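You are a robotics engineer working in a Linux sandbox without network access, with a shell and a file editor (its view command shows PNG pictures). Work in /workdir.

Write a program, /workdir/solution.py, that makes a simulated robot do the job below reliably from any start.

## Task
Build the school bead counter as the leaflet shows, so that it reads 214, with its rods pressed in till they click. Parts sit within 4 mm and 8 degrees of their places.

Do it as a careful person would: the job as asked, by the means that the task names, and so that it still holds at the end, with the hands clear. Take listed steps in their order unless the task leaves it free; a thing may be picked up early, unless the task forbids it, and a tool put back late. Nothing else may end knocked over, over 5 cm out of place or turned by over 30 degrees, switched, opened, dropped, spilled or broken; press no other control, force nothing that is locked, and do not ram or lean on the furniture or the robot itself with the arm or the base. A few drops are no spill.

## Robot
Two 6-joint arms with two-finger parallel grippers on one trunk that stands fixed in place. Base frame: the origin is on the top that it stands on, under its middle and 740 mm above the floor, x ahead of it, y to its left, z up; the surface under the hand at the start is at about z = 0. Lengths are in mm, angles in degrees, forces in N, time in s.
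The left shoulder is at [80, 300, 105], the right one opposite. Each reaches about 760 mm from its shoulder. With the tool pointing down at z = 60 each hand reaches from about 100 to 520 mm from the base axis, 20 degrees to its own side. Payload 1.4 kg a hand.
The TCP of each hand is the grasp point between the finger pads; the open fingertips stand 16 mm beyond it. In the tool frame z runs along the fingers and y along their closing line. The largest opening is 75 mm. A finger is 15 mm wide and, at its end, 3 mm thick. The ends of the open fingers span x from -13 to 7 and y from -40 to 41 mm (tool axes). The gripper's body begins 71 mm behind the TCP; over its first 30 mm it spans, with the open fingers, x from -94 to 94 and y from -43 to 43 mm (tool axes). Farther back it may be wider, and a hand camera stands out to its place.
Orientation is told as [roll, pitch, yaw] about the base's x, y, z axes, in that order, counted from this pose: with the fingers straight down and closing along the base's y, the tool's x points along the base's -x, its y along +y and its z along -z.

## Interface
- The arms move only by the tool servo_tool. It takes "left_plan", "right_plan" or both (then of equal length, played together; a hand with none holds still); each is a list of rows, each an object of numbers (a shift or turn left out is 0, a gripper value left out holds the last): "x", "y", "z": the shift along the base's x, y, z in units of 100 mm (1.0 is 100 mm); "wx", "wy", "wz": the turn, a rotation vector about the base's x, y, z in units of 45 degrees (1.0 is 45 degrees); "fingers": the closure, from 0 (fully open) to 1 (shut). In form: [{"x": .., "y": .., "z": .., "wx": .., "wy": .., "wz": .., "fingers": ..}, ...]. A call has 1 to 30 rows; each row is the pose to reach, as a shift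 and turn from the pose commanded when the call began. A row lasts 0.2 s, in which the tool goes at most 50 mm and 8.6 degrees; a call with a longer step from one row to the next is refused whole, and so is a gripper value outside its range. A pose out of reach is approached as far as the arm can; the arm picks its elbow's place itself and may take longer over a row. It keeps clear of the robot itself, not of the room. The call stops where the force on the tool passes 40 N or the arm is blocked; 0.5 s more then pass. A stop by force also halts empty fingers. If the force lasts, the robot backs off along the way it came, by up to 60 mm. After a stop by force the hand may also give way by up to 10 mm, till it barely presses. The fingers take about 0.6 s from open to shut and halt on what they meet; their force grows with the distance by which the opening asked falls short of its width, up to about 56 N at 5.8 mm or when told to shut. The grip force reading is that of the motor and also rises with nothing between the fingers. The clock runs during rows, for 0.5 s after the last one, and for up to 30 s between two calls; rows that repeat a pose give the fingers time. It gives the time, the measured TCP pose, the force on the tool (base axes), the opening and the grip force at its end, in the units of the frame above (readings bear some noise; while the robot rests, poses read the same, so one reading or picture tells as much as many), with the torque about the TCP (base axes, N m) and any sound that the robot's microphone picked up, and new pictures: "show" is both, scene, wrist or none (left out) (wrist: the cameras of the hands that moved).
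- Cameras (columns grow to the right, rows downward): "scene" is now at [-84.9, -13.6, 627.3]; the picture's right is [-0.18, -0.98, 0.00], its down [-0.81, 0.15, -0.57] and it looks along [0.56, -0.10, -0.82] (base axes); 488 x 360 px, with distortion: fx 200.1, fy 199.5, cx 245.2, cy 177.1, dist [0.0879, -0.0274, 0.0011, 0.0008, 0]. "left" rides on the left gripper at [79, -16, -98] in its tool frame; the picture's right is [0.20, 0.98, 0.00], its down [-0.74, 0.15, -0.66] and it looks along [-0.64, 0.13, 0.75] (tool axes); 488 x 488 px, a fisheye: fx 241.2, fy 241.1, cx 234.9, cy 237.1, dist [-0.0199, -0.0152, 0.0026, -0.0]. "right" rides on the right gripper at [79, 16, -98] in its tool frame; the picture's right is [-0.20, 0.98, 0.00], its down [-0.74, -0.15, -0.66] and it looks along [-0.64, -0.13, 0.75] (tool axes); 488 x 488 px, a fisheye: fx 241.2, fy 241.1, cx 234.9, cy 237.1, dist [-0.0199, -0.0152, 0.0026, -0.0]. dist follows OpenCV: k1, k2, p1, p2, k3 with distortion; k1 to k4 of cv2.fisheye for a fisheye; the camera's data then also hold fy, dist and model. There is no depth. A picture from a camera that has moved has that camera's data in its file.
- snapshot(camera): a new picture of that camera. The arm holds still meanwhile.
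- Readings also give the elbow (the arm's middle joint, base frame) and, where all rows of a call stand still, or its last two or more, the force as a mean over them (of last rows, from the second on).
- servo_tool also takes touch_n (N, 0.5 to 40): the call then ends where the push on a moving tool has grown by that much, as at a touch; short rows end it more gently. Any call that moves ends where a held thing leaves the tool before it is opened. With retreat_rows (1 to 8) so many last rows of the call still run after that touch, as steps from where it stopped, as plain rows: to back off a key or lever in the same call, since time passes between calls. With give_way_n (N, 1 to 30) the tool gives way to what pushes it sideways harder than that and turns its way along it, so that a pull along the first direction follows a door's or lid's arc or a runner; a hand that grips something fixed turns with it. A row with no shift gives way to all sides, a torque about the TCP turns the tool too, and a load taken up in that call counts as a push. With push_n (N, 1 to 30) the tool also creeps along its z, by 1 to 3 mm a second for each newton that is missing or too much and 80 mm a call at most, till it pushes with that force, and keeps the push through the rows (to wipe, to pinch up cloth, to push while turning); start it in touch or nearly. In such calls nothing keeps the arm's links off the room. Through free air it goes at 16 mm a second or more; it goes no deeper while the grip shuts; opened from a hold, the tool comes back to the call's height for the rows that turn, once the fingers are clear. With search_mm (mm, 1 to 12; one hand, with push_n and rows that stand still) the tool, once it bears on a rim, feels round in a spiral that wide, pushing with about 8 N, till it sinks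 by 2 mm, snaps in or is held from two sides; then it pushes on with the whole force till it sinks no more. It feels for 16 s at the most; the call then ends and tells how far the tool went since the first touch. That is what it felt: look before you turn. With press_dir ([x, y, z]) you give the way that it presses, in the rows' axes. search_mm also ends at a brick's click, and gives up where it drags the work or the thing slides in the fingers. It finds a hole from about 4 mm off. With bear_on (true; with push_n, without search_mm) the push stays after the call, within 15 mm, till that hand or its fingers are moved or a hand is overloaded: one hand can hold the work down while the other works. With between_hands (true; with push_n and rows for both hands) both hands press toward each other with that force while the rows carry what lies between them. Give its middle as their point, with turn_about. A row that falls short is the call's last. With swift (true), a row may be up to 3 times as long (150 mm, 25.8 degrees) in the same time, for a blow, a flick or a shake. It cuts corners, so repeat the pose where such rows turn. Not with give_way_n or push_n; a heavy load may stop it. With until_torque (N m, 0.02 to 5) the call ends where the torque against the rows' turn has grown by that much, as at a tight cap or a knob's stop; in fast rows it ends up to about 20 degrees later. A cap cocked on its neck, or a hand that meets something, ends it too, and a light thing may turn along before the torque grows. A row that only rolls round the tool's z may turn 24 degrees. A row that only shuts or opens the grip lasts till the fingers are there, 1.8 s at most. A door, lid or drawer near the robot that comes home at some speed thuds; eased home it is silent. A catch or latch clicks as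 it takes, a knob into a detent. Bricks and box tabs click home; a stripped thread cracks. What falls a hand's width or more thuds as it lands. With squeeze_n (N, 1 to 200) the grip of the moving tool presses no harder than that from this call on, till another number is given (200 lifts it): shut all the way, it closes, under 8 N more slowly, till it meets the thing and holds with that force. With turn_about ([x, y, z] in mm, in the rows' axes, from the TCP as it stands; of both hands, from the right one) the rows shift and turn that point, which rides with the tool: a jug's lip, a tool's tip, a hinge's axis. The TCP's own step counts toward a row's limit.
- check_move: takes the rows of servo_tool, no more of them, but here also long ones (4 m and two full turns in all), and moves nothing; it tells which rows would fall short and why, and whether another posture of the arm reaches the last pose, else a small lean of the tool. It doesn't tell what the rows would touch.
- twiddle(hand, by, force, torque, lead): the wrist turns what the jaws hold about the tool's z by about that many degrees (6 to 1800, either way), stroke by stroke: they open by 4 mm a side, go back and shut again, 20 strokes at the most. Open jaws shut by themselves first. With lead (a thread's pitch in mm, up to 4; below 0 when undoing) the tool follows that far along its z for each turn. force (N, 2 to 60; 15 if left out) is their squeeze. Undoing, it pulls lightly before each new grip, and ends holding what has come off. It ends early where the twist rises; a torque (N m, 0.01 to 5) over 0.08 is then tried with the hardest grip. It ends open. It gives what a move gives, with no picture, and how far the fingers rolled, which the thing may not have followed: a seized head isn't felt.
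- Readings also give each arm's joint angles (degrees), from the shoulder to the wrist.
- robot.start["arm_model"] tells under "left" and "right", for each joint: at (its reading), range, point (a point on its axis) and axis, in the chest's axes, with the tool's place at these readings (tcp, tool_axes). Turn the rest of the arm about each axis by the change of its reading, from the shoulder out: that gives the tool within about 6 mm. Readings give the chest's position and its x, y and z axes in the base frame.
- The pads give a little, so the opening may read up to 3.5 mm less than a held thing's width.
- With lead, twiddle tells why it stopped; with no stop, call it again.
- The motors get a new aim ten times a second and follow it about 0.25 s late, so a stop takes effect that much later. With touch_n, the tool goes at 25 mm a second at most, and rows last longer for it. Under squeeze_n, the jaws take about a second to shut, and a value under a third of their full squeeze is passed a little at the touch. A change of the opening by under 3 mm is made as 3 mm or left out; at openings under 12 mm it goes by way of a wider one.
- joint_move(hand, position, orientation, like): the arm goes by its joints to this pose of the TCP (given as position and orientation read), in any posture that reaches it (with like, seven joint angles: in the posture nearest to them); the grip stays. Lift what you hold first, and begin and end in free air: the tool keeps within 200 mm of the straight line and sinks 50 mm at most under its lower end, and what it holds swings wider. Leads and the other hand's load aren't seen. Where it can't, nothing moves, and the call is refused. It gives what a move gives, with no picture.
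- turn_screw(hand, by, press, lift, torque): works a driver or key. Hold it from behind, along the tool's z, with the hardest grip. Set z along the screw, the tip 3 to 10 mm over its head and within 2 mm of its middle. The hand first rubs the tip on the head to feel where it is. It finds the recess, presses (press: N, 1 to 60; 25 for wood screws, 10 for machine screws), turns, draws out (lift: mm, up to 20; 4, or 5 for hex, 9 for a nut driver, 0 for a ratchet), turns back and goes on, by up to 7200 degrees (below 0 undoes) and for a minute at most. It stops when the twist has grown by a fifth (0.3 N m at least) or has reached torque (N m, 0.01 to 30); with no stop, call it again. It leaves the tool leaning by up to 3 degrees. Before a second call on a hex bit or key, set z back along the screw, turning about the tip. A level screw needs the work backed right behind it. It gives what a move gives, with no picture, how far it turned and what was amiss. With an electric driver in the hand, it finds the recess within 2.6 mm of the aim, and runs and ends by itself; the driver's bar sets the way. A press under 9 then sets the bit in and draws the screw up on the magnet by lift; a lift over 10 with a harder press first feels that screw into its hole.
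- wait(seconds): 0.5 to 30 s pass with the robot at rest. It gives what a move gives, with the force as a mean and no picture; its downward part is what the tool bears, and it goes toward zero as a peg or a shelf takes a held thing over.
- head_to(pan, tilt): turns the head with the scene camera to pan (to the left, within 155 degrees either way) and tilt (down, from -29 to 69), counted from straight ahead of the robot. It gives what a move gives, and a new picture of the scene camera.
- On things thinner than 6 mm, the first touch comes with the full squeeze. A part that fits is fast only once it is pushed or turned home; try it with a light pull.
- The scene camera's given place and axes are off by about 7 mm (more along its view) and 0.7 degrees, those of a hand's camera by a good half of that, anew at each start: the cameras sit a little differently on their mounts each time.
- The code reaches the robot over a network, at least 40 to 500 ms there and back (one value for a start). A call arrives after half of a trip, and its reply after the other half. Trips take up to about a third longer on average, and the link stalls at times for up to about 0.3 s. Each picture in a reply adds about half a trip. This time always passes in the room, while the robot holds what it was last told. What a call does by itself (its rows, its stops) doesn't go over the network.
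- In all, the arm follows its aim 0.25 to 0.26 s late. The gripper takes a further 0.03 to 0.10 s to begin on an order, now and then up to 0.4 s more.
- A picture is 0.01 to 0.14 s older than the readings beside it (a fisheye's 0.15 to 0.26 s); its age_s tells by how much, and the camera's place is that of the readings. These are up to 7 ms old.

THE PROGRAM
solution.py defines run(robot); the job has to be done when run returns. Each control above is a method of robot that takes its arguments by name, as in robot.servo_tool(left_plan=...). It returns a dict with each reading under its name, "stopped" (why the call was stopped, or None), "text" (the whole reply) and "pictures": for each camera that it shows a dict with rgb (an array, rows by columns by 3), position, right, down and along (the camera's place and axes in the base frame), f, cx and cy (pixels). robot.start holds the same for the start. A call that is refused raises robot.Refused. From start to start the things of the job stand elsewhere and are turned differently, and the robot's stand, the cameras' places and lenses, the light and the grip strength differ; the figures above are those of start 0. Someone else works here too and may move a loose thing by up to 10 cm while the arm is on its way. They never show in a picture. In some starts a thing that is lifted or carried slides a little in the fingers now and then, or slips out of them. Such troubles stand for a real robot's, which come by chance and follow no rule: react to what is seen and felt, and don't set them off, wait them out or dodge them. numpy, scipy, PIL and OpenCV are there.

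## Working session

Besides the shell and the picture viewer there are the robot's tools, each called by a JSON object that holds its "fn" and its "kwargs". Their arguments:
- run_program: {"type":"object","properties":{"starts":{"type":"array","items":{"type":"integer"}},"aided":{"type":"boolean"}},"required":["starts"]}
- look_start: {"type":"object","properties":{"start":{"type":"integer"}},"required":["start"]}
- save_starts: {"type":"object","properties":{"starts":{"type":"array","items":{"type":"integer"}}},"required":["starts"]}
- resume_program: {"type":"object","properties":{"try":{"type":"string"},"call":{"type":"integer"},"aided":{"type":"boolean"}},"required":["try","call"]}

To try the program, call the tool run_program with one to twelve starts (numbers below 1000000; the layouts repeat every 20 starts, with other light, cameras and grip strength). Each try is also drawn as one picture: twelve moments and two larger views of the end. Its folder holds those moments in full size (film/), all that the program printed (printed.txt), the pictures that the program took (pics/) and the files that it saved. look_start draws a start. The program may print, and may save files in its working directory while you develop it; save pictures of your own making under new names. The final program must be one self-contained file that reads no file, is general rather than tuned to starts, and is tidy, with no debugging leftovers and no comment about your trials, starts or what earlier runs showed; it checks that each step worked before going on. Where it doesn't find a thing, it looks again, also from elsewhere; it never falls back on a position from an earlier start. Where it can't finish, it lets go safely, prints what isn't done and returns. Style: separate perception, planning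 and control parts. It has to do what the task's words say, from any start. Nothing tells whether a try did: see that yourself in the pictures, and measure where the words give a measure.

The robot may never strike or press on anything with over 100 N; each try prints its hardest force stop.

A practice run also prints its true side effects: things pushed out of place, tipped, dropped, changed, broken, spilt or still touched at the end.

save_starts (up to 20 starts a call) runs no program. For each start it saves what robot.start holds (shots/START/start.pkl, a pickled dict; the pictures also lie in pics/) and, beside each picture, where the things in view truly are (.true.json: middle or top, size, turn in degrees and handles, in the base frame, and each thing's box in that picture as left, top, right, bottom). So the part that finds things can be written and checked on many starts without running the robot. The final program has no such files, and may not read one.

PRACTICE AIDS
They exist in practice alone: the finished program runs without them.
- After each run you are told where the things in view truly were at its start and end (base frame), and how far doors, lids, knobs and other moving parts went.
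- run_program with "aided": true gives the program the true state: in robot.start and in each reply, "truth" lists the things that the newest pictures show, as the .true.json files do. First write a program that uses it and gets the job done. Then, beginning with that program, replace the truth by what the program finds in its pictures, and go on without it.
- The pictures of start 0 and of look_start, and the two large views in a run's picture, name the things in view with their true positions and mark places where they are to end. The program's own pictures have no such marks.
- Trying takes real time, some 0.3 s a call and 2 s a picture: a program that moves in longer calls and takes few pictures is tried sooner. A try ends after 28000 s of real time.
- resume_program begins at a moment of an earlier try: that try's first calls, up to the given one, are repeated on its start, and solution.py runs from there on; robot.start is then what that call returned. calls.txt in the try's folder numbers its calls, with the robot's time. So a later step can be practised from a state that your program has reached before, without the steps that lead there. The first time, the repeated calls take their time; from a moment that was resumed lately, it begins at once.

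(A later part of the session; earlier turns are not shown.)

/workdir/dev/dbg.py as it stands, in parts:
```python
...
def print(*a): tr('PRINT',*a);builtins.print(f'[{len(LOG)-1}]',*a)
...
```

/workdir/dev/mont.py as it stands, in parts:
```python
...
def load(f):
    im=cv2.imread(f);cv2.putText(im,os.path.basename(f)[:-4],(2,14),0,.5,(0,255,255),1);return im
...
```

```bash
cd /workdir; cat src/40_planning.py
```

```text
# ======================================================================================
# Planning
# ======================================================================================

CRUISE = 205.0
LEAST_MARGIN = 2.5


def spheres_along(start, end, radius, spacing):
    """Rows of x, y, z and radius."""
    count = int(np.ceil(np.linalg.norm(np.subtract(end, start)) / spacing)) + 1
    return np.c_[np.linspace(start, end, count), np.full(count, float(radius))]


def moved_spheres(pose, spheres):
    return np.c_[apply(pose, spheres[:, :3]), spheres[:, 3]]


@functools.lru_cache(maxsize=None)
def gripper_spheres(side, opening):
    """Spheres that cover the fingers, their rack, the motors and the camera, in the tool's frame."""
    spheres = []
    for z, radius in ((14.3, 1.7), (9, 2.2), (3, 2.8), (-4, 3.4), (-13, 4.5), (-25, 7), (-40, 10), (-55, 12.5)):
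        back = -7 - 0.92 * (16 - z)
        for y in (opening / 2 + radius, -opening / 2 - radius):
            spheres.append(spheres_along([5 - radius, y, z], [back + radius, y, z], radius, 2 * radius + 2))
    spheres += [spheres_along([-81, y, -69], [-8, y, -69], 13, 20) for y in (-30, -10, 10, 30)]
    spheres.append(spheres_along([-44, 0, -115], [-44, 0, -170], 40, 30))
    spheres.append(spheres_along([10, 0, -120], [70, 0, -120], 15, 15))
    spheres.append([[-95, 0, -172, 44], [86, 18 if side == "right" else -18, -112, 30]])
    return np.vstack(spheres)


def link_spheres(arm, pose):
    """Spheres that cover the upper arm, the forearm and the wrist."""
    points = arm.kinematics.chain(arm.kinematics.joints(pose))[1]
    return np.vstack([spheres_along(points[i], points[i + 1], radius, 35)[1:] for i, radius in ((1, 36), (2, 45), (3, 45))])


def part_spheres(part):
    """Spheres that about cover a part, in its own frame."""
    return spheres_along(-part.spine, part.spine, part.half[1], 2 * part.half[1])


def clearance(spheres, solids, enough=30.0):
    """The least gap between spheres and solids, but no more than enough."""
    centres, radii = spheres[:, :3], spheres[:, 3]
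    low, high = (centres - radii[:, None]).min(0), (centres + radii[:, None]).max(0)
    for solid in solids:
        middle = solid.pose[:3, 3]
        if np.linalg.norm(np.clip(middle, low, high) - middle) < np.linalg.norm(solid.half) + enough:
            enough = min(enough, (solid.distance(centres) - radii).min())
    return enough


def hold_at(lean, point, tool_point):
    """The pose in the tool's frame of a level part that has its point at tool_point."""
    axes = attitude(0, lean).T
    return frame(tool_point - axes @ point, axes)


def low_hold(lean, point, floor_gap):
    """The hold with the fingertips over this point of a part's underside, floor_gap above it."""
    x = np.clip(lean / 10 - 1, -4, 2)
    sink = max((corner - x) * np.sin(np.radians(lean)) for corner in (-7, 5))
    return hold_at(lean, point + (floor_gap + sink) * EZ, np.array([x, 0.0, 16.0]))


def ways_to_hold(part):
    """The holds that suit a part, each with its merit."""
    if isinstance(part, Rod):
        return [(hold_at(lean, (75 - depth) * EZ, -2 * EX), -0.5 * abs(lean - 12) - 0.2 * (depth - 30))
                for lean in (9, 13, 17, 21, 25) for depth in (30, 42)]
    if isinstance(part, Bead):
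        return [(low_hold(lean, -6.5 * EZ, 2.5), -0.2 * abs(lean - 22))
                for lean in (-40, -25, -10, 5, 15, 20, 25, 30, 35, 40)]
    return [(low_hold(lean, np.array([x, 0.0, -9.0]), 5.0), -0.08 * abs(lean - 18) - 0.07 * abs(x))
            for lean in (-35, -28, -20, -12, 0, 12, 20, 28, 35) for x in (0, -25, 25, -50, 50)]


def symmetries(part):
    """The turns that leave a part as it is."""
    return [flat_frame(np.zeros(3), spin) for spin in range(0, 360, 15 if part.is_round else 180)]


class Seat:
    """Where a part is to go: at a pose in a body's frame it just touches, and from there it sinks by depth."""
    tilts = (0,)

    def __init__(self, body, local, depth=0.0, hole=None):
        self.body, self.local, self.depth, self.hole = body, local, depth, hole

    def pose(self, gap=0.0):
        return self.body.pose() @ self.local @ frame(gap * EZ)

    def gap(self, part):
        return apply(inverse(self.pose()), part.position())[2]

    def rods(self):
        """The rods that a part touches on its way in."""
        return [self.body] if isinstance(self.body, Rod) else []


class RailSeat(Seat):
    """The rail's seat on the tops of the three rods, wherever these lean."""
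    tilts = (0, -3, 3, -6, 6)

    def __init__(self, base):
        super().__init__(base, None, Rail.SOCKET_DEPTH, 1)

    def pose(self, gap=0.0):
        tops = np.array([apply(rod.pose(), Rod.half[2] * EZ) for rod in self.rods()])
        return flat_frame(tops.mean(0) + (Rail.half[2] + gap) * EZ, bearing(tops[2] - tops[0]))

    def rods(self):
        return self.body.rods


class Grip:
    """A way to pick a part up; it follows the part as more is learnt about its place."""
    depth = 0.0

    def __init__(self, arm, part, tool, opening, score):
        self.arm, self.part, self.tool, self.opening, self.score = arm, part, tool, opening, score

    def pose(self, gap=0.0):
        return shifted(self.part.pose() @ self.tool, gap * EZ)


class Drag(Grip):
    """A way to draw a bead along the table: the shut fingertips start just over its hole and go PRESS deeper."""
    TIP = np.array(list(itertools.product((-7.0, 5.0), (-3.2, 3.2), (16.0,))))
    PRESS = 7.0

    def __init__(self, arm, bead, axes, way):
        heights = self.TIP @ axes[2]
        corner = self.TIP[heights < heights.min() + 1.5].mean(0)
        pose = frame(bead.position() + (bead.half[2] + 2.0) * EZ - axes @ corner, axes)
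        super().__init__(arm, bead, inverse(bead.pose()) @ pose, 0, 0.0)
        self.way = way


class Stance:
    """A way to bring a held part to a seat; it follows both the seat and the part's place in the fingers."""

    def __init__(self, arm, seat, turn, score):
        self.arm, self.part, self.seat, self.depth, self.turn, self.score = arm, arm.load, seat, seat.depth, turn, score

    def pose(self, gap=0.0):
        return self.seat.pose(gap) @ self.turn @ inverse(self.part.local_pose())

    def end(self):
        """The middle of the part's underside, in the tool's frame."""
        return apply(inverse(self.arm.pose()), self.part.underside())


class Planner:
    """Offers grips, stances, lookouts and routes; it shuns poses like those that failed or have been looked from."""
    POLE = Solid(frame([5.0, 0.0, 0.0]), [50.0, 50.0, 700.0], True)
    TABLE = Solid(frame(-50 * EZ), [900.0, 900.0, 50.0])
    EYE = np.array([79.0, 0.0, -98.0])
    LEAST_GAP = -1.0

    def __init__(self, scene, arms):
        self.scene, self.arms = scene, arms
        self.feet = {arm: [Solid(frame(arm.foot + z * EZ), [radius, radius, 50.0], True) for z, radius in ((0, 40), (100, 55))]
                     for arm in arms}
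        self.fixtures = sum(self.feet.values(), [self.POLE])
        self.generator = np.random.default_rng(1)
        self.failed_at, self.looked_from = [], []

    @staticmethod
    def _dislike(arm, pose, history):
        gaps = [gap_between(pose, other) for owner, other in history if owner is arm]
        return sum(8 * max(0.0, 1 - distance / 80 - angle / 40) for distance, angle in gaps)

    def _room(self, arm, pose, opening, solids):
        """How far the gripper keeps from the robot, and the links from the robot and the solids."""
        gripper = moved_spheres(pose, gripper_spheres(arm.side, opening))
        foreign = [solid for solid in self.fixtures if solid not in self.feet[arm]]
        return min(clearance(gripper, self.fixtures), clearance(link_spheres(arm, pose), foreign + solids))

    # ---- Grips and stances

    def _rate(self, arm, part, pose, rise, opening, solids):
        """How good a pose is for gripping or releasing a part at the foot of a way up; -inf where it won't do."""
        margin = arm.margin(pose)
        if margin >= LEAST_MARGIN:
            margin = min(margin, arm.margin(shifted(pose, rise * EZ)))
        if margin < LEAST_MARGIN:
            return -np.inf
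        spheres = moved_spheres(pose, gripper_spheres(arm.side, opening))
        closing = [moved_spheres(pose, gripper_spheres(arm.side, width)) for width in np.arange(2 * part.half[1], opening, 6)]
        swept = np.vstack([spheres + [0, 0, height, 0] for height in (0, 4, 10, 20, 35, 55, 80, 110)] + closing)
        gap = clearance(swept[swept[:, 2] < CRUISE], solids, 10.0)
        room = self._room(arm, pose, opening, solids) if gap >= self.LEAST_GAP else 0.0
        dislike = self._dislike(arm, pose, self.failed_at)
        if room < 8 or dislike > 20:
            return -np.inf
        twist = np.abs(arm.kinematics.joints(pose)[4:]).sum()
        return min(margin, 9) + gap + 3 * min(gap - 3, 0) + room / 4 - twist / 18 - dislike

    def _turns(self, arm, part, hold, seat):
        """Yields the score and the turn of each way to bring a part, so held, to a seat."""
        solids, deepest, underside = self.scene.obstacles(part), seat.pose(-seat.depth), -part.half[2] * EZ
        for spin, tilt in itertools.product(symmetries(part), seat.tilts):
            turn = frame(underside, rotation(EX * tilt)) @ frame(-underside) @ spin
            score = self._rate(arm, part, deepest @ turn @ inverse(hold), seat.depth + 7, part.OPENINGS[-1], solids)
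            if score > -np.inf:
                yield score - abs(tilt), turn

    def stances(self, arm, seat):
        """The ways to bring what an arm holds to the seat."""
        return [Stance(arm, seat, turn, score) for score, turn in self._turns(arm, arm.load, arm.load.local_pose(), seat)]

    def grips(self, part, seats, at=None):
        """Yields the grips on a part (as it lies, or at another pose) that can bring it to one of the seats."""
        at, solids = part.pose() if at is None else at, self.scene.obstacles(part)
        rise = 38.0 if isinstance(part, Rod) else 20.0
        for arm, (hold, merit) in itertools.product(self.arms, ways_to_hold(part)):
            onward = [score for seat in seats for score, _ in self._turns(arm, part, hold, seat)]
            for turn in symmetries(part) if onward else []:
                tool = turn @ inverse(hold)
                score, opening = max((self._rate(arm, part, at @ tool, rise, opening, solids) + 0.6 * opening, opening)
                                     for opening in part.OPENINGS)
                if score > -np.inf:
                    yield Grip(arm, part, tool, opening, score + merit + max(onward) + 3.0 * (arm is self.arms[0]))

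    def _ways_out(self, bead):
        """The few best straight ways along which a bead can slide to a roomier place."""
        def room(way):
            spheres = moved_spheres(shifted(bead.pose(), way), part_spheres(bead))
            return clearance(spheres, self.fixtures, 100.0) / 3 + clearance(spheres, solids, 20.0) - np.linalg.norm(way) / 15

        def is_free(way):
            gaps = [clearance(spheres_along(start, start + share * way, bead.half[0], 5.0), solids, 3.0) for share in (0, 1)]
            return gaps[1] > gaps[0] - 1 and 112 < start[0] + way[0] < 340

        start, solids = bead.position(), self.scene.obstacles(bead) + self.scene.hems
        ways = [length * direction(heading) for length in (25, 50, 75, 100) for heading in range(0, 360, 15)]
        return sorted((way for way in ways if room(way) > room(0 * way) + 3 and is_free(way)), key=room)[:-7:-1]

    def drags(self, part):
        """Yields ways to drag a bead out of a place that is too tight for a grip."""
        solids = self.scene.obstacles(part) + self.scene.hems + [self.TABLE]
        attitudes = [attitude(heading, lean) @ rotation(EZ * roll)
                     for heading in range(0, 360, 20) for lean in (20, 32, 44) for roll in range(0, 360, 30)]
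        for rank, way in enumerate(self._ways_out(part) if isinstance(part, Bead) else []):
            for arm, axes in itertools.product(self.arms, attitudes):
                drag = Drag(arm, part, axes, way)
                scores = (self._rate(arm, part, shifted(drag.pose(-4.0), share * way), 20.0, 0, solids) for share in (0, 0.5, 1))
                scores = list(itertools.takewhile(np.isfinite, scores))
                if len(scores) == 3:
                    drag.score = min(scores) - rank
                    yield drag

    def free_depth(self, stance, most):
        """How far, up to most, a stance can be followed down with the fingers open."""
        spheres = gripper_spheres(stance.arm.side, stance.part.OPENINGS[-1])
        depth, solids = stance.depth, self.scene.obstacles()
        while depth + 5 <= most:
            pose = stance.pose(-depth - 5)
            if clearance(np.vstack([moved_spheres(pose, spheres), link_spheres(stance.arm, pose)]), solids) < 6:
                break
            depth += 5
        return depth

    # ---- Places to put a part down

    def resting_places(self, part):
        """Seats where a part can wait: free holes of the holder for a rod, else roomy spots on the table or in a tray."""
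        scene = self.scene
        if isinstance(part, Rod):
            return [Seat(scene.holder, frame(scene.holder.mouth(hole) + Rod.half[2] * EZ), Holder.HOLE_DEPTH, hole)
                    for hole in range(3) if scene.holder.rods[hole] is None]
        solids, places = scene.obstacles(part) + scene.hems + self.fixtures, []
        for x, y, heading in itertools.product(range(120, 341, 20), range(-400, 301, 20), range(0, 1 if part.is_round else 180, 30)):
            pose = flat_frame([x, y, scene.floor([x, y, 0]) + part.half[2]], heading)
            room = clearance(moved_spheres(pose, part_spheres(part)), solids)
            if room > 10:
                places.append((np.hypot(x - 250, y / 2) - 4 * room, pose))
        seats = []
        for _, pose in sorted(places, key=lambda place: place[0]):
            if all(np.dot(gap_between(pose, seat.local), [1, 1]) > 55 for seat in seats):
                seats.append(Seat(scene.table, pose))
        return seats

    def relay_places(self, part, seat):
        """A few resting places at which a part can be gripped anew so that it reaches the seat."""
        handy = (place for place in self.resting_places(part)[:15] if any(self.grips(part, [seat], place.pose(-place.depth))))
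        return list(itertools.islice(handy, 4))

    # ---- Places to look from and to rest

    def lookouts(self, arm, target, facing=None):
        """Yields the score and the pose of views of a target, or of its side that faces a given way."""
        azimuth, solids = bearing(target - arm.foot), self.scene.obstacles()
        for turn, lean, back in itertools.product(range(-60, 61, 15), (20, 27, 34), (-40, 0, 50, 100, 160, 220)):
            position = target - back * direction(azimuth + turn)
            pose = frame([*position[:2], CRUISE + 10], attitude(azimuth + turn, lean))
            if arm.margin(pose) > 5 and self._room(arm, pose, WIDEST, solids) > 25:
                sight = apply(pose, self.EYE) - target
                score = -abs(back - 50) / 30 if facing is None else 7000 * (sight @ facing) / (sight @ sight)
                yield score - abs(turn) / 25 - lean / 10 - self._dislike(arm, pose, self.failed_at + self.looked_from), pose

    @staticmethod
    def home(arm):
        azimuth = 40 * np.sign(arm.foot[1])
        return frame(arm.foot + 280 * direction(azimuth) + 230 * EZ, attitude(azimuth, 25))

    @staticmethod
    def search_points(near):
        """Points that cover the table, the nearest first."""
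        points = [np.array([x, y, 0.0]) for x in (170, 330) for y in range(-520, 400, 170)]
        return sorted(points, key=lambda point: np.linalg.norm(point - near))

    # ---- Routes

    def column(self, arm, pose):
        """Poses from this one up to cruising height, leaning and moving outward as far as the wrist and the foot need."""
        def merit(option):
            return min(arm.margin(option), LEAST_MARGIN) + min(self._room(arm, option, WIDEST, []), room) / 3

        out, room = direction(bearing(pose[:3, 3] - arm.foot)), min(self._room(arm, pose, WIDEST, []), 15.0)
        poses, count = [pose], int(np.ceil((CRUISE - pose[2, 3]) / 18))
        for _ in range(count):
            position, axes = poses[-1][:3, 3] + (CRUISE - pose[2, 3]) / count * EZ, poses[-1][:3, :3]
            options = [frame(position + reach * out, rotation(np.cross(out, EZ) * lean) @ axes)
                       for reach in ((0, 10, 20) if len(poses) > 1 else (0,)) for lean in range(8)]
            best = next((option for option in options if merit(option) > LEAST_MARGIN + room / 3 - 0.3), None)
            best = max(options, key=merit) if best is None else best
            if arm.margin(best) < min(1.0, arm.margin(pose)):
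                break
            poses.append(best)
        return poses

    @staticmethod
    def leg(arm, start, goal, steps=None):
        """Poses from start to goal along a line that is straight in the joints."""
        a, b = arm.kinematics.joints(start), arm.kinematics.joints(goal)
        steps = steps or int(np.ceil(np.abs(b - a).max() / 4)) + 1
        return [arm.kinematics.chain(joints)[0] for joints in np.linspace(a, b, steps + 1)]

    def trial_route(self, arm, pose, leeway):
        """Readings along a rough way to a pose, with its last stretch also moved by leeway to each side."""
        column = self.column(arm, pose)
        way = self.leg(arm, self.column(arm, arm.pose())[-1], column[-1], 6) + column[-3:4:-2]
        stretch = [arm.reading_for(step) for step in column[4:2:-1] + [shifted(pose, 18 * EZ), pose]]
        readings = [arm.reading_for(step) for step in way]
        for side, order in ((EX, 1), (EY, -1), (-EX, 1), (-EY, -1)):
            readings += [shifted(step, leeway * side) for step in stretch[::order]]
        readings += [shifted(pose, leeway * side) for side in (EX, EY, -EX, -EY)]
        return [reading for reading in readings if arm.kinematics.margin(arm.kinematics.joints(reading)) > 0.5]

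    def ways_up(self, arm):
        """Yields the column over a hand, and then columns that begin with a step away from the arm's foot."""
        pose = arm.pose()
        yield self.column(arm, pose)
        for length, turn in itertools.product((15, 30), (0, 45, -45, 90, -90)):
            yield self.column(arm, shifted(pose, length * direction(bearing(pose[:3, 3] - arm.foot) + turn)))

    def _spheres(self, arm, pose):
        """Spheres round the gripper and its load, with the tool at this pose."""
        spheres = moved_spheres(pose, gripper_spheres(arm.side, round(arm.opening)))
        if arm.load:
            spheres = np.vstack([spheres, moved_spheres(pose @ arm.load.local_pose(), part_spheres(arm.load))])
        return spheres

    def _vias(self, arm, start, goal):
        """Poses high over the table by way of which a route may go."""
        azimuths = sorted(bearing(pose[:3, 3] - arm.foot) for pose in (start, goal))
        farthest, vias = max(start[0, 3], goal[0, 3], 330.0) + 25, []
        for _ in range(150):
            azimuth, radius, z, lean = self.generator.uniform([azimuths[0] - 20, 150, CRUISE, 18],
                                                              [azimuths[1] + 20, 440, CRUISE + 45, 34])
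            pose = frame(arm.foot + radius * direction(azimuth) + z * EZ, attitude(azimuth, lean))
            if pose[0, 3] < farthest and arm.margin(pose) > 5:
                vias.append(pose)
        return vias[:30]

    def cruise(self, arm, start, goal):
        """Legs of poses that lead from one high pose to another, or None."""
        other = next(other for other in self.arms if other is not arm)
        others = np.vstack([self._spheres(other, other.pose()), link_spheres(other, other.pose())])
        solids = self.scene.obstacles() + [self.POLE] + self.feet[other]
        nodes = [start, goal] + self._vias(arm, start, goal)
        joints = [arm.kinematics.joints(pose) for pose in nodes]
        lowest = min(CRUISE, start[2, 3], goal[2, 3]) - 32

        def room(poses):
            hand = np.vstack([self._spheres(arm, pose) for pose in poses])
            spheres = np.vstack([hand] + [link_spheres(arm, pose) for pose in poses])
            large = spheres[spheres[:, 3] > 12]
            apart = np.linalg.norm(large[:, None, :3] - others[:, :3], axis=2) - large[:, 3:] - others[:, 3]
            return min(clearance(spheres, solids), clearance(hand, self.feet[arm]), apart.min() - 15,
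                       min(pose[2, 3] for pose in poses) - lowest)

        def length(path):
            return sum(np.linalg.norm(joints[b] - joints[a]) + 15 for a, b in zip(path, path[1:]))

        leg_room = functools.lru_cache(maxsize=None)(lambda a, b: room(self.leg(arm, nodes[a], nodes[b])))
        paths = [(0, *vias, 1) for count in range(3) for vias in itertools.permutations(range(2, len(nodes)), count)]
        paths.sort(key=length)
        most = min(room([start]), room([goal]))
        for wanted in (min(22.0, most - 3), min(12.0, most - 8), min(4.0, most - 12)):
            for path in paths:
                if all(leg_room(a, b) > wanted for a, b in zip(path, path[1:])):
                    return [self.leg(arm, nodes[a], nodes[b])[1:] for a, b in zip(path, path[1:])]
        return None
```

```bash
cd /workdir; cat src/20_parts.py
```

```text
SIDES = ((EX, EY), (-EX, EY), (EY, EX), (-EY, EX))


def straight_edge(start, end, outward, spacing, trim=2.0):
    """Outline samples along a straight edge: rows of point, tangent and outward direction."""
    start, end = np.asarray(start, float), np.asarray(end, float)
    along = unit(end - start)
    count = max(2, int(np.linalg.norm(end - start) / spacing))
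    points = np.linspace(start + trim * along, end - trim * along, count)
    return np.stack(np.broadcast_arrays(points, along, np.asarray(outward, float)), axis=1)


def round_edge(centre, radius, count):
    """Outline samples round a level circle."""
    outward = ring(1, 0, count)
    return np.stack([centre + radius * outward, np.cross(EZ, outward), outward], axis=1)


def silhouette(cloud, eye, angles, first=EZ):
    """Outline samples of a convex cloud of points, at these angles from the direction first."""
    sight = unit(cloud.mean(0) - eye)
    across = unit(np.cross(sight, first + 1e-6))
    outward = np.outer(np.cos(np.radians(angles)), np.cross(across, sight)) + np.outer(np.sin(np.radians(angles)), across)
    rays = (cloud - eye) / ((cloud - eye) @ sight)[:, None]
    return np.stack([cloud[np.argmax(rays @ outward.T, axis=0)], np.cross(sight, outward), outward], axis=1)


def side_angle(half, out, eye):
    """The angle (rad) under which the height of a box's side shows from eye; below 0 where it faces away."""
    sight = eye - half * (out + EZ)
    return 2 * half[2] * (sight @ out) / (sight @ sight)


def top_edges(half, eye, spacing):
    """Outline samples of a box's top, without the edges whose side is seen as a mere sliver."""
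    return [straight_edge(half * (out + EZ - along), half * (out + EZ + along), out, spacing)
            for out, along in SIDES if not -0.003 < side_angle(half, out, eye) < 0.014]


class Solid:
    """A box or cylinder at a fixed pose, for tests of clearance and of sight."""

    def __init__(self, pose, half, is_round=False):
        self.pose, self.half, self.is_round = pose, np.asarray(half, float), is_round
        self._inverse = inverse(pose)

    def distance(self, points):
        local = np.abs(apply(self._inverse, points))
        if self.is_round:
            beyond = np.stack([np.hypot(local[..., 0], local[..., 1]), local[..., 2]], -1) - self.half[1:]
        else:
            beyond = local - self.half
        return np.linalg.norm(np.maximum(beyond, 0), axis=-1) + np.minimum(beyond.max(-1), 0)

    def hides(self, eye, points, margin):
        """Which points lie behind or in this solid, widened sideways by margin, as seen from eye."""
        eye, points = apply(self._inverse, eye), apply(self._inverse, points)
        half, rays = self.half + margin * np.array([1, 1, 0.3]), points - eye + 1e-9
        near, far = (-half - eye) / rays, (half - eye) / rays
        enter, leave = np.minimum(near, far).max(-1), np.maximum(near, far).min(-1)
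        if self.is_round:
            square = np.sum(rays[..., :2] ** 2, -1)
            nearest = -(rays[..., :2] @ eye[:2]) / square
            chord = np.sqrt(np.maximum(nearest ** 2 + (half[0] ** 2 - eye[:2] @ eye[:2]) / square, 0))
            enter, leave = np.maximum(enter, nearest - chord), np.minimum(leave, nearest + chord)
        return (enter < leave) & (enter < 1) & (leave > 0)


class Part(Body):
    """A body with a shape: a box or an upright cylinder about its own origin.

    known tells that it has had a place, lost that this place is in doubt. swell is how far outside
    the shape its edges show in pictures, and stray_merit what an edge counts that doesn't bound its
    colour. Fingers come at it along its spine, with one of its OPENINGS. It has slid in them if its
    features, or else its whole outline, then fit better by slide_gain. It is pushed PROBE deep
    toward its seat, and is in once it gets deeper than ENTERED.
    """
    name = "part"
    half = np.zeros(3)
    spine = np.zeros(3)
    is_round = False
    in_gripper = False
    features = ()
    colour = None
    stray_merit = 0.0
    least_support = 0.5
    slide_gain = 0.1
    edge_sigma = 0.6
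    SWELL_SIGMA = [0.3]
    SLIDE_SIGMA = np.array([4.0, 0.3, 6.0, 0.3, 7.0, 0.0])

    def __init__(self, belief, parent=None):
        super().__init__(belief, parent=parent)
        self.swell = belief.add(self.SWELL_SIGMA)
        self.known, self.lost = False, True

    def loosen(self, sigma):
        super().loosen(np.multiply(sigma, [1, 1, 1, 1, 1, not self.is_round]))

    def is_held(self):
        return isinstance(self.parent, Arm)

    def root(self):
        """The part that this one stands in or on, or else this part itself."""
        return self.parent.root() if isinstance(self.parent, Part) else self

    def outline(self, eye):
        """Samples of the edges that show from eye, in the part's own frame."""
        raise NotImplementedError

    def solids(self):
        return [Solid(self.pose(), self.half, self.is_round)]

    def covers(self, point, margin=0.0):
        """Whether the point lies under or over the part."""
        return bool(np.all(np.abs(apply(inverse(self.pose()), point))[:2] < self.half[:2] + margin))

    def heading(self):
        return bearing(self.pose()[:3, 0])

    def underside(self):
        return apply(self.pose(), -self.half[2] * EZ)


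COLUMNS = (("red", 2), ("yellow", 1), ("green", 4))


class Base(Part):
    """The wooden base with its three holes, which are counted along its x.

    sense is positive once its labels have shown that x runs from the hundreds to the units.
    """
    name = "base"
    half = np.array([100.0, 40.0, 15.0])
    least_support = 0.68
    PITCH = 60.0
    HOLE_DEPTH = 20.0

    def __init__(self, belief):
        super().__init__(belief)
        self.rods = [None, None, None]
        self.stacks = [[], [], []]
        self.sense = 0.0

    def mouth(self, hole):
        """The middle of a hole's mouth in the base's frame."""
        return np.array([(hole - 1) * self.PITCH, 0.0, self.half[2]])

    def hole_of(self, column):
        return column if self.sense > 0 else 2 - column

    def place_for(self, part, hole=1):
        """Where the middle of a further rod, bead or rail belongs, in the base's frame."""
        if isinstance(part, Bead):
            return self.mouth(hole) + (2 * len(self.stacks[hole]) + 1) * part.half[2] * EZ
        foot = self.mouth(hole) - self.HOLE_DEPTH * EZ
        return foot + (part.half[2] if isinstance(part, Rod) else 2 * Rod.half[2] + part.half[2] - part.SOCKET_DEPTH) * EZ

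    def attach(self, part, hole):
        part.place(frame(self.place_for(part, hole)), part.SEATED_SIGMA, self, -part.half[2] * EZ)
        part.lost = False
        if isinstance(part, Bead):
            self.stacks[hole].append(part)
        elif isinstance(part, Rod):
            self.rods[hole] = part

    def detach(self, part):
        self.rods = [None if rod is part else rod for rod in self.rods]
        self.stacks = [[bead for bead in stack if bead is not part] for stack in self.stacks]

    def outline(self, eye):
        holes = [round_edge(self.mouth(i) - 1.4 * EZ, 5.4, 12) for i in range(3) if self.rods[i] is None]
        return np.vstack(top_edges(self.half, eye, 5.0) + holes)


class RodTop(Part):
    """The far rim of a held rod's upper end, which shows dark against the gap between the fingers."""
    in_gripper = True
    colour = "dark"
    SWELL_SIGMA = [0.2]

    def outline(self, eye):
        rim = round_edge(Rod.half[2] * EZ, 4.3, 96)
        across = self.parent.local_pose()[1, :3]
        aside = rim[:, 0] * [1, 1, 0] @ across * np.sign(apply(self.parent.local_pose(), eye)[1])
        rim = rim[(rim[:, 2] @ eye < 0) & (aside > 0) & (aside < 3.3)]
        rim[:, 2] = EZ
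        return rim


class RodTip(Part):
    """The lower end of a held rod."""
    SWELL_SIGMA = [0.2]

    def outline(self, eye):
        return silhouette(-Rod.END, eye, np.linspace(-42, 42, 13), -EZ)


class Rod(Part):
    name = "rod"
    half = np.array([5.0, 5.0, 75.0])
    spine = 72 * EZ
    is_round = True
    least_support = 0.45
    slide_gain = 0.45
    OPENINGS, PROBE, ENTERED = (34,), 13.0, 4.5
    HELD_SIGMA = np.array([0.8, 0.3, 1.5, 0.5, 0.7, 0.0])
    SLIDE_SIGMA = np.array([1.5, 0.3, 6.0, 0.3, 5.0, 0.0])
    SEATED_SIGMA = np.array([0.2, 0.2, 0.3, 0.7, 0.7, 0.0])
    END = np.vstack([ring(4.3, 75.0, 36), ring(5.0, 74.3, 36)])

    def __init__(self, belief, holder):
        super().__init__(belief, holder)
        self.features = (RodTop(belief, self), RodTip(belief, self))

    def outline(self, eye):
        facing = unit(eye * [1, 1, 0])
        sine = min(0.9, self.half[0] / np.hypot(*eye[:2]))
        edges = []
        for sign in (1, -1):
            out = facing * sine + sign * np.cross(EZ, facing) * np.sqrt(1 - sine ** 2)
            edges.append(straight_edge(5 * out - 74 * EZ, 5 * out + 74 * EZ, out, 3.0))
            edges.append(silhouette(sign * self.END, eye, np.linspace(-45, 45, 7), sign * EZ))
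        return np.vstack(edges)


class Bead(Part):
    half = np.array([17.0, 17.0, 6.5])
    is_round = True
    least_support = 0.45
    edge_sigma = 1.2
    OPENINGS, PROBE, ENTERED = (50, 44), 15.0, 7.5
    HELD_SIGMA = np.array([1.2, 0.4, 1.5, 0.7, 2.0, 0.0])
    SEATED_SIGMA = np.array([0.8, 0.8, 0.5, 0.5, 0.5, 0.0])
    _HULL = np.vstack([ring(13.6 + 3.2 * np.cos(angle), sign * (3.3 + 3.2 * np.sin(angle)), 72)
                       for sign in (1, -1) for angle in np.linspace(0, np.pi / 2, 5)])

    def __init__(self, belief, colour):
        super().__init__(belief)
        self.colour, self.name = colour, colour + " bead"

    @property
    def stray_merit(self):
        return 0.7 * self.is_held()

    def outline(self, eye):
        """The silhouette; from close by also the near rims of the top and of the hole, as the top mirrors the room."""
        edges = [silhouette(self._HULL, eye, np.arange(0, 360, 7.5))]
        for radius, z, count in ((15.9, 5.55, 30), (5.6, 6.0, 24)) if self.is_held() else ():
            rim = round_edge(z * EZ, radius, count)
            edges.append(rim[rim[:, 2] @ unit(eye * [1, 1, 0]) > radius / 28])
        return np.vstack(edges)


class Rail(Part):
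    name = "rail"
    half = np.array([82.5, 13.0, 9.0])
    spine = 72 * EX
    colour = "blue"
    stray_merit = 0.7
    OPENINGS, PROBE, ENTERED = (50, 40, 34), 12.0, 6.0
    HELD_SIGMA = np.array([1.5, 0.4, 1.5, 0.7, 2.0, 0.7])
    SEATED_SIGMA = np.array([2.0, 2.0, 3.0, 1.5, 2.0, 1.0])
    ROUNDING = 0.4
    SOCKET_DEPTH = 10.0

    def outline(self, eye):
        """The edges of the top, and the lower edges of the sides that show broadly: at a slant these mirror the room."""
        edges, half = [], self.half - self.ROUNDING
        for out, along in SIDES:
            middle = half * (out + EZ)
            edges.append(straight_edge(middle - half * along, middle + half * along, out, 2.0 + 2.0 * along[0]))
            if side_angle(half, out, eye) > 0.025:
                middle = half * (out - EZ)
                edges.append(straight_edge(middle - half * along, middle + half * along, out, 3.0 + 3.0 * along[0]))
        return np.vstack(edges)


class Tray(Part):
    """A white tray with a low rim."""
    colour = "white"
    least_support = 0.6
    FLOOR = 4.0

    def __init__(self, belief, name, length, width):
        super().__init__(belief)
        self.name, self.half = name, np.array([length, width, 13.0]) / 2

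    def outline(self, eye):
        edges = []
        for out, along in SIDES:
            middle = self.half * (out + EZ)
            if (eye - middle) @ out < 0.2 * eye[2]:
                edges.append(straight_edge(middle - self.half * along, middle + self.half * along, out, 8.0, 14.0))
        return np.vstack(edges)

    def solids(self):
        return [Solid(self.pose() @ frame((self.half - 2.0) * out), self.half * (1 - np.abs(out)) + 2.0 * np.abs(out))
                for out in (EX, -EX, EY, -EY)]


class Holder(Part):
    """The block in the rod tray in which the rods stand."""
    name = "rod holder"
    half = np.array([75.0, 15.0, 13.0])
    least_support = 0.4
    OFF_MIDDLE = 40.0
    PITCH = 55.0
    HOLE_DEPTH = 24.0

    def __init__(self, belief, tray):
        super().__init__(belief, tray)
        self.rods = [None, None, None]

    def mouth(self, hole):
        return np.array([(hole - 1) * self.PITCH, 0.0, self.half[2]])

    def attach(self, rod, hole):
        rod.place(frame(self.mouth(hole) + (rod.half[2] - self.HOLE_DEPTH) * EZ), [0.4, 0.4, 0.3, 0.8, 0.8, 0.0], self, -rod.half * EZ)
        self.rods[hole] = rod

    def detach(self, part):
        self.rods = [None if rod is part else rod for rod in self.rods]

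    def outline(self, eye):
        return np.vstack(top_edges(self.half, eye, 5.0))


class Fingers(Part):
    """The two fingers of a hand, which show where its camera sits relative to them."""
    in_gripper = True
    colour = "dark"
    FRONT = np.array([[5.0, 3.2, 16.0], [5.1, 7.9, -11.0], [5.2, 21.9, -45.0]])
    BACK = np.array([[-6.9, 0.1, 16.0], [-41.3, 1.9, -22.0]])
    SWELL_SIGMA = [0.05]

    def _both(self, points):
        return [(points + EY * self.parent.opening / 2) * [1, sign, 1] for sign in (1, -1)]

    def outline(self, eye):
        edges = []
        for front, back in zip(self._both(self.FRONT), self._both(self.BACK)):
            out = EY * np.sign(front[0, 1])
            edges += [straight_edge(a, b, out, 2.0) for a, b in zip(front, front[1:])]
            edges.append(straight_edge(back[0], back[1], -out, 2.5, 4.0))
            edges.append(straight_edge(front[0] * [1, 0, 1] + back[0] * EY, front[0], EZ, 0.7, 0.6))
        return np.vstack(edges)

    def hulls(self):
        """Convex clouds of points that together cover the gripper, in the tool's frame."""
        levels = [np.array([[x, y, z] for x in (back, 5.5) for y in (0.0, thick)])
                  for z, back, thick in ((16.3, -7.3, 3.3), (-11.0, -32.0, 8.0), (-53.0, -72.0, 25.0), (-66.0, -88.0, 25.0))]
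        pieces = [piece for a, b in zip(levels, levels[1:]) for piece in self._both(np.vstack([a, b]))]
        rack = np.array(list(itertools.product((-92.0, 7.0), (-42.0, 42.0), (-63.0, -92.0))))
        return pieces + [rack, np.array(list(itertools.product((-70.0, -15.0), (-30.0, 30.0), (-85.0, -170.0))))]
```

```bash
cd /workdir; cat dev/dbg.py; sed -n 55,72p runs/015_start49/calls.txt | cut -c1-400
```

```text
# ---------------- development wrapper ----------------
import pickle,time,traceback,builtins
np.set_printoptions(precision=1,suppress=True,linewidth=220)
TR=[];LOG=[];STATE={'truth':None,'t':0,'fits':[],'n':0,'pic':0,'ims':[]}
def tr(*a): TR.append(f'[{len(LOG)-1} {STATE["t"]:.0f}s] '+' '.join(map(str,a)))
def print(*a): tr('PRINT',*a);builtins.print(f'[{len(LOG)-1}]',*a)
class Logged:
    def __init__(s,robot): s._r=robot;s.start=robot.start;s.Refused=robot.Refused;LOG.append(('start',{},robot.start))
    def __getattr__(s,name):
        def call(**kw):
            rep=getattr(s._r,name)(**kw);small=dict(rep)
            if rep.get('pictures'): small['pictures']={k:{a:b for a,b in v.items() if a!='rgb'} for k,v in rep['pictures'].items()}
            LOG.append((name,kw,small));STATE['t']=rep.get('time_s',STATE['t'])
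            if rep.get('pictures'): STATE['truth']=rep.get('truth');STATE['pic']=len(LOG)-1
            if rep.get('heard') or rep.get('stopped'): tr('HEARD',rep.get('heard'),'STOP',rep['stopped'])
            extra=[l for l in rep['text'].split('\n') if l and not l.startswith(('left_','right_','chest','head','time','left joints','right joints','heard'))]
            if extra and name not in('snapshot','check_move'): tr('TEXT',extra)
            return rep
        return call
def overlay(view,scene,gain=110):
    im=np.clip(view.image[...,::-1]*gain*[.75,1,1.16],0,255).astype(np.uint8);sc=2
    im=cv2.resize(im,None,fx=sc,fy=sc,interpolation=cv2.INTER_CUBIC)
    for p in scene.parts:
        if not p.known: continue
        o=Outline(view,p,*scene.screens(p))
        if len(o.local)==0: continue
        pl,me=o.edges(3.);good=((np.abs(pl)<1.2)&(me>.25)).any(1)
        for u,g in zip(o.start,good):
            x,y=np.round((u+.5)*sc-.5).astype(int)
            if 0<=x<im.shape[1] and 0<=y<im.shape[0]: im[y:y+2,x:x+2]=(0,0,255) if p.lost else (255,255,0) if g else (255,0,255)
    cv2.putText(im,str(len(LOG)-1),(5,40),0,1.3,(0,255,255),3)
    return im
def short(p): return p.colour[0].upper() if isinstance(p,Bead) else {'base':'B','rod':'r','rail':'RL','bead tray':'bt','rod tray':'rt','rod holder':'H','part':'t'}.get(p.name,'f')
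_fit_parts=fit_parts
def fit_parts(view,parts,*a):
    S=_fit_parts(view,parts,*a)
    if S: STATE['fits'].append('/'.join(f'{short(p)}{"*" if isinstance(p.parent,Arm) else ""}{"" if S[p]>=p.least_support else "!"}{min(99,100*S[p]):.0f}' for p in parts if p in S))
    return S
TN={'base':'bead counter base','rod':'wooden counter rod','rail':'blue top rail','bead tray':'white bead tray','rod tray':'white rod tray'}
def true_of(p):
    T=STATE['truth'] or [];T=T.get('things',T) if isinstance(T,dict) else T
    c=[np.array(t['centre'],float) for t in T if t['name']==TN.get(p.name,p.name)]
    return min(c,key=lambda c:np.linalg.norm(c-p.position())) if c else None
def hook(cls,name,after,before=None):
    f=getattr(cls,name)
    def g(self,*a,**k):
        if before: before(self,*a,**k)
        r=f(self,*a,**k)
        if after: after(self,r,*a,**k)
        return r
    setattr(cls,name,g)
def seen(self,r,view,wanted=(),around=None):
    out='look '+' '.join(STATE['fits']);STATE['fits']=[]
    ps=list(wanted)+[p for p in self.parts if isinstance(p.parent,Arm)]
    for p in ps:
        t=true_of(p);out+=f' | {short(p)} {p.position()}'+('' if t is None else f' e{p.position()-t}')
        if isinstance(p.parent,(Arm,Base)): out+=f' {"held" if isinstance(p.parent,Arm) else "seat"} {self.belief.mean[p.block]}'
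    tr(out,'sense',self.base.sense);cv2.imwrite(f'o{len(LOG)-1:03d}.jpg',overlay(view,self),[1,85])
hook(Scene,'observe',seen)
def over(self,r,view):
    tr('overview',[(short(p),p.position()[:2].round().tolist()) for p in self.parts if not p.lost and p.parent is None]);cv2.imwrite(f'o{len(LOG)-1:03d}.jpg',overlay(view,self),[1,85])
hook(Scene,'overview',over);hook(Scene,'first_overview',over)
hook(Scene,'calibrate',lambda s,r,v:tr('calibrate',r))
def desc(arm,P):
    lean=np.degrees(np.arctan2(-P[2,0],-P[2,2]));h=bearing(np.cross(P[:3,1],EZ))
    return f'{arm.side[0]} {P[:3,3].round()} L{lean:.0f} d{wrap(h-bearing(P[:3,3]-arm.foot)):.0f} m{arm.margin(P):.0f}'
hook(Worker,'pick',None,lambda s,g:tr('PICK',g.part.name,desc(g.arm,g.pose()),'o',g.opening))
hook(Worker,'drag',None,lambda s,g:tr('DRAG',g.part.name,g.arm.side,g.pose()[:3,3],'z',g.pose()[:3,2]*100,'x',g.pose()[:3,0]*100,'way',g.way))
def chosen(s,r,options,lee=None):
    tr('chosen',type(r).__name__,r and desc(r.arm,r.pose()),r and round(r.score,1),lee,'rejected',STATE.pop('rej',0))
hook(Worker,'first_in_reach',chosen)
def cleared(s,r,readings): STATE['rej']=STATE.get('rej',0)+(not r)
hook(Hand,'clears_robot',cleared)
hook(Worker,'put_down',None,lambda s,h,pl:tr('PUT DOWN',[p.pose()[:3,3].round() for p in pl[:4]]))
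hook(Worker,'go_to_lookout',lambda s,r,hs,t,f=None:tr('lookout',r and desc(r.arm,r.arm.pose()),'at',t))
hook(Scene,'grasped',lambda s,r,arm,p:tr('grasped',arm.opening,p.origin[:3,3],p.origin[:3,2]*57.3))
def rel(p,seat): return apply(inverse(seat.pose()),p.underside()+p.half[2]*EZ)
hook(Scene,'missed',None,lambda s,p,seat:tr('MISSED',rel(p,seat)))
hook(Scene,'entered',None,lambda s,p,seat:tr('entered',rel(p,seat)))
hook(Assembly,'attempt',None,lambda s,name,a:tr('==',name))
def force(h): return np.array(next(r for n,k,r in LOG[::-1] if h.side+'_contact_force' in r)[h.side+'_contact_force'])
hook(Hand,'push',lambda h,r,pose,stride,F=0:tr('push',F,'rest',h.arm.pose()[:3,3]-pose[:3,3],'F',force(h),'w',h.arm.opening))
def settled(h,r,pose,tol,point=(0,0,0)):
    m=apply(pose,point)-apply(h.arm.pose(),point)
    if np.linalg.norm(m*[1,1,.6])>tol: tr('unsettled',m,round(gap_between(pose,h.arm.pose())[1],1),'F',force(h))
hook(Hand,'settle',settled)
def followed(h,r,poses,*a,**k):
    d,w=gap_between(poses[-1],h.arm.pose())
    if d>9 or w>3: tr('lag',round(d,1),round(w,1),h.arm.pose()[:3,3]-poses[-1][:3,3],'F',force(h))
hook(Hand,'follow',followed)
EV=[];DEPTH=[0]
def enc(sc,x):
    if isinstance(x,View): return ('view',x.fingers.parent.side if x.fingers else 'scene',STATE['pic'],x.fingers and x.fingers.parent.opening)
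    if isinstance(x,Arm): return ('arm',x.side)
    if isinstance(x,Part): return ('part',sc.parts.index(x))
    if isinstance(x,Seat): return ('seat',type(x).__name__,-1 if x.body is sc.table else sc.parts.index(x.body),x.local,x.depth,x.hole)
    if isinstance(x,tuple): return ('tuple',[enc(sc,y) for y in x])
    return ('raw',x)
def record(name):
    f=getattr(Scene,name)
    def g(self,*a,**k):
        if not DEPTH[0]: EV.append((name,len(LOG)-1,[enc(self,x) for x in a],k))
        DEPTH[0]+=1
        try: return f(self,*a,**k)
        finally: DEPTH[0]-=1
    setattr(Scene,name,g)
for _n in 'grasped missed entered released set_down overview first_overview note_hems calibrate anchor observe'.split(): record(_n)
hook(Arm,'moved_to',lambda s,r,reading:EV.append(('moved',len(LOG)-1,s.side,reading)))
_run=run
def run(robot):
    t0=time.time()
    try: _run(Logged(robot))
    except Exception: print(traceback.format_exc())
    finally:
        builtins.print('calls',len(LOG),'pics',sum(n=='snapshot' for n,k,r in LOG),'cpu %.0f'%time.process_time())
        open('trace.txt','w').write('\n'.join(TR)+'\n');pickle.dump(LOG,open('log.pkl','wb'));pickle.dump(EV,open('events.pkl','wb'))
55 97.8 s snapshot
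56 100.2 s servo_tool
57 100.5 s snapshot
58 102.5 s servo_tool
59 102.7 s snapshot
60 104.9 s servo_tool
61 105.8 s servo_tool
62 106.8 s servo_tool
63 108.8 s servo_tool
64 111.1 s servo_tool
65 112.7 s servo_tool
66 114.2 s servo_tool
67 116.4 s servo_tool
68 116.7 s check_move
69 118.6 s servo_tool
70 118.9 s check_move
71 119.8 s servo_tool
72 122.7 s servo_tool
```

```bash
cd /workdir; python3 - <<'E'
import pickle,numpy as np
L=pickle.load(open('runs/015_start49/log.pkl','rb'))
for i in list(range(37,42))+list(range(62,70)):
    n,k,r=L[i]
    if n!='servo_tool': continue
    print(i,n,len(k['right_plan']),{a:round(b,3) for a,b in k['right_plan'][-1].items()},r['right_position'],r['right_orientation'],r['right_contact_force'],r['right_torque'],r['right_grip_width'],r.get('heard'),r['time_s'])
E
grep -c "HEARD snap" runs/015_start*/trace.txt; grep -h -B3 "HEARD snap" runs/015_start{16,26,28,30,31}/trace.txt | grep -v look | cut -c1-120 | head -70
```

```text
37 servo_tool 6 {'x': 0.003, 'y': -0.005, 'z': -0.163, 'wx': 0.006, 'wy': -0.001, 'wz': 0.005} [192.7, -73.8, 141.9] [1.5, -14.3, 56.2] [-1.5, -0.4, 2.2] [-0.06, 0.06, -0.03] 8.5 None 69.5
38 servo_tool 8 {'x': -0.083, 'y': -0.153, 'z': -0.321, 'wx': -0.126, 'wy': 0.071, 'wz': -0.002} [192.0, -75.2, 133.1] [1.4, -14.6, 56.2] [-0.6, -0.8, 17.4] [-0.09, 0.07, 0.0] 8.5 None 71.8
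39 servo_tool 4 {'x': -0.043, 'y': -0.074, 'z': -0.109, 'wx': -0.06, 'wy': 0.034, 'wz': 0.001} [192.7, -74.4, 126.5] [1.5, -14.0, 56.1] [0.2, 0.3, 21.7] [-0.03, 0.05, 0.03] 8.5 snap 73.4
40 servo_tool 6 {'x': 0.118, 'y': 0.202, 'z': 0.327, 'wx': 0.186, 'wy': -0.1, 'wz': 0.004} [192.9, -74.1, 129.4] [1.9, -14.7, 56.1] [-0.2, -0.2, 1.5] [-0.06, 0.01, -0.03] 8.5 None 75.3
41 servo_tool 1 {'x': 0.0, 'y': 0.0, 'z': 0.0, 'wx': 0.0, 'wy': 0.0, 'wz': 0.0, 'fingers': 0.547} [192.8, -74.7, 128.5] [1.9, -14.6, 56.1] [-0.2, 0.9, 0.4] [0.01, -0.03, -0.02] 33.6 None 76.5
62 servo_tool 1 {'x': -0.001, 'y': -0.006, 'z': -0.001, 'wx': 0.0, 'wy': -0.0, 'wz': -0.0} [241.6, -107.1, 153.9] [1.2, -14.5, 56.0] [-0.3, 0.9, 0.4] [0.01, 0.02, -0.02] 8.7 None 106.8
63 servo_tool 6 {'x': -0.001, 'y': -0.004, 'z': -0.162, 'wx': 0.003, 'wy': 0.003, 'wz': -0.001} [239.6, -109.2, 142.2] [1.5, -15.0, 55.8] [-0.3, 0.2, 4.6] [-0.05, 0.03, 0.0] 8.7 None 108.8
64 servo_tool 8 {'x': -0.118, 'y': -0.127, 'z': -0.322, 'wx': -0.106, 'wy': 0.098, 'wz': 0.0} [239.1, -110.1, 133.9] [1.6, -15.0, 56.1] [-0.1, -1.1, 18.4] [-0.08, 0.06, 0.04] 8.7 None 111.1
65 servo_tool 4 {'x': -0.057, 'y': -0.063, 'z': -0.11, 'wx': -0.051, 'wy': 0.047, 'wz': 0.0} [238.4, -111.5, 129.4] [1.8, -14.2, 56.0] [-1.5, -0.3, 25.1] [-0.16, 0.07, -0.02] 8.7 None 112.7
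66 servo_tool 4 {'x': -0.061, 'y': -0.066, 'z': -0.103, 'wx': -0.051, 'wy': 0.047, 'wz': 0.0} [238.8, -111.2, 127.8] [1.7, -13.8, 56.1] [0.3, -0.2, 26.3] [-0.17, 0.09, 0.04] 8.7 None 114.2
67 servo_tool 7 {'x': 0.209, 'y': 0.219, 'z': 0.436, 'wx': 0.198, 'wy': -0.177, 'wz': 0.005} [239.7, -109.4, 129.9] [1.9, -15.1, 56.0] [0.4, 0.8, 0.1] [-0.02, 0.0, 0.0] 8.7 snap 116.4
69 servo_tool 6 {'x': -0.003, 'y': -0.003, 'z': 0.751, 'wx': 0.0, 'wy': -0.0, 'wz': 0.0} [236.9, -113.7, 197.7] [2.3, -13.0, 55.9] [-0.7, -1.1, -5.0] [-0.02, -0.05, -0.02] 8.7 None 118.6
runs/015_start16/trace.txt:3
runs/015_start26/trace.txt:3
runs/015_start28/trace.txt:3
runs/015_start30/trace.txt:3
runs/015_start31/trace.txt:3
runs/015_start32/trace.txt:3
runs/015_start33/trace.txt:3
runs/015_start36/trace.txt:3
runs/015_start39/trace.txt:3
runs/015_start43/trace.txt:3
runs/015_start46/trace.txt:3
runs/015_start49/trace.txt:2
[55 129s] push 0 rest [0.1 0.4 6.3] F [0.2 0.6 3.4] w 8.6
[55 129s] entered [-0.6 -1.4 -6.7]
[56 131s] HEARD snap STOP None
--
[131 240s] push 0 rest [-0.7 -0.4  6.3] F [-0.3  0.6  3.9] w 8.6
[131 240s] entered [ 0.1 -0.9 -6.7]
[132 243s] HEARD snap STOP None
--
[158 285s] push 0 rest [-0.5 -0.4  5.3] F [0.7 0.2 3.6] w 8.6
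[158 285s] entered [-0.3 -1.  -7.6]
[159 287s] HEARD snap STOP None
--
[37 71s] push 0 rest [-0.7 -0.6  5.7] F [0.3 0.1 4.1] w 8.6
[37 71s] entered [ 0.2  0.3 -7.2]
[38 73s] HEARD snap STOP None
--
[66 108s] unsettled [1.1 0.2 0.5] 0.3 F [ 0.7 -1.1 -0.4]
[67 110s] push 0 rest [-0.6  0.5  3.3] F [ 0.5 -0.2  3. ] w 8.6
[67 110s] entered [ 0.3  0.2 -9.7]
[68 112s] HEARD snap STOP None
--
[98 149s] push 0 rest [-0.8 -0.2  4.6] F [ 0.  -0.6  5.3] w 8.6
[98 149s] entered [ 0.2 -0.2 -8.3]
[99 151s] HEARD snap STOP None
--
[38 61s] push 0 rest [-0.2 -0.9  4.9] F [-1.1 -0.3  4.3] w 8.5
[38 61s] entered [ 0.  -0.6 -8. ]
[39 63s] HEARD snap STOP None
--
[66 97s] push 0 rest [-0.9 -0.1  5.9] F [ 0.6 -0.3  3.5] w 8.9
[66 97s] entered [ 0.3 -0.6 -7.1]
[67 99s] HEARD snap STOP None
--
[92 130s] push 0 rest [0.2 0.4 5. ] F [0.2 1.3 3. ] w 8.9
[92 130s] entered [-0.3 -0.5 -8. ]
[93 132s] HEARD snap STOP None
--
[36 84s] push 0 rest [-0.3 -0.3  4.8] F [-0.1 -0.2  4.4] w 8.6
[36 84s] entered [-0.2 -0.3 -8.1]
[37 86s] HEARD snap STOP None
--
[66 134s] push 0 rest [-0.3  0.   5.3] F [-0.7  0.2  3.7] w 8.6
[66 134s] entered [-0.1 -0.5 -7.6]
[67 136s] HEARD snap STOP None
--
[98 185s] unsettled [0.6 0.1 0.4] 0.3 F [0.6 0.8 0.8]
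[99 187s] push 0 rest [0.1 0.3 4.6] F [ 0.7 -0.2  4.2] w 8.6
[99 187s] entered [-0.4 -1.2 -8.4]
[100 189s] HEARD snap STOP None
--
[47 76s] push 0 rest [-1.6 -0.7  5.9] F [0.2 0.1 4.5] w 8.8
[47 76s] entered [-0.6  0.9 -7.1]
[48 78s] HEARD snap STOP None
--
[74 112s] push 0 rest [-1.3 -0.3  6. ] F [-0.7  0.2  4.4] w 8.8
[74 112s] entered [ 0.2  0.8 -6.9]
[75 114s] HEARD snap STOP None
--
[102 149s] push 0 rest [0.1 0.7 4.8] F [ 1.  -0.7  3.8] w 8.8
[102 149s] entered [ 1.1 -0.2 -8.2]
[103 151s] HEARD snap STOP None
```

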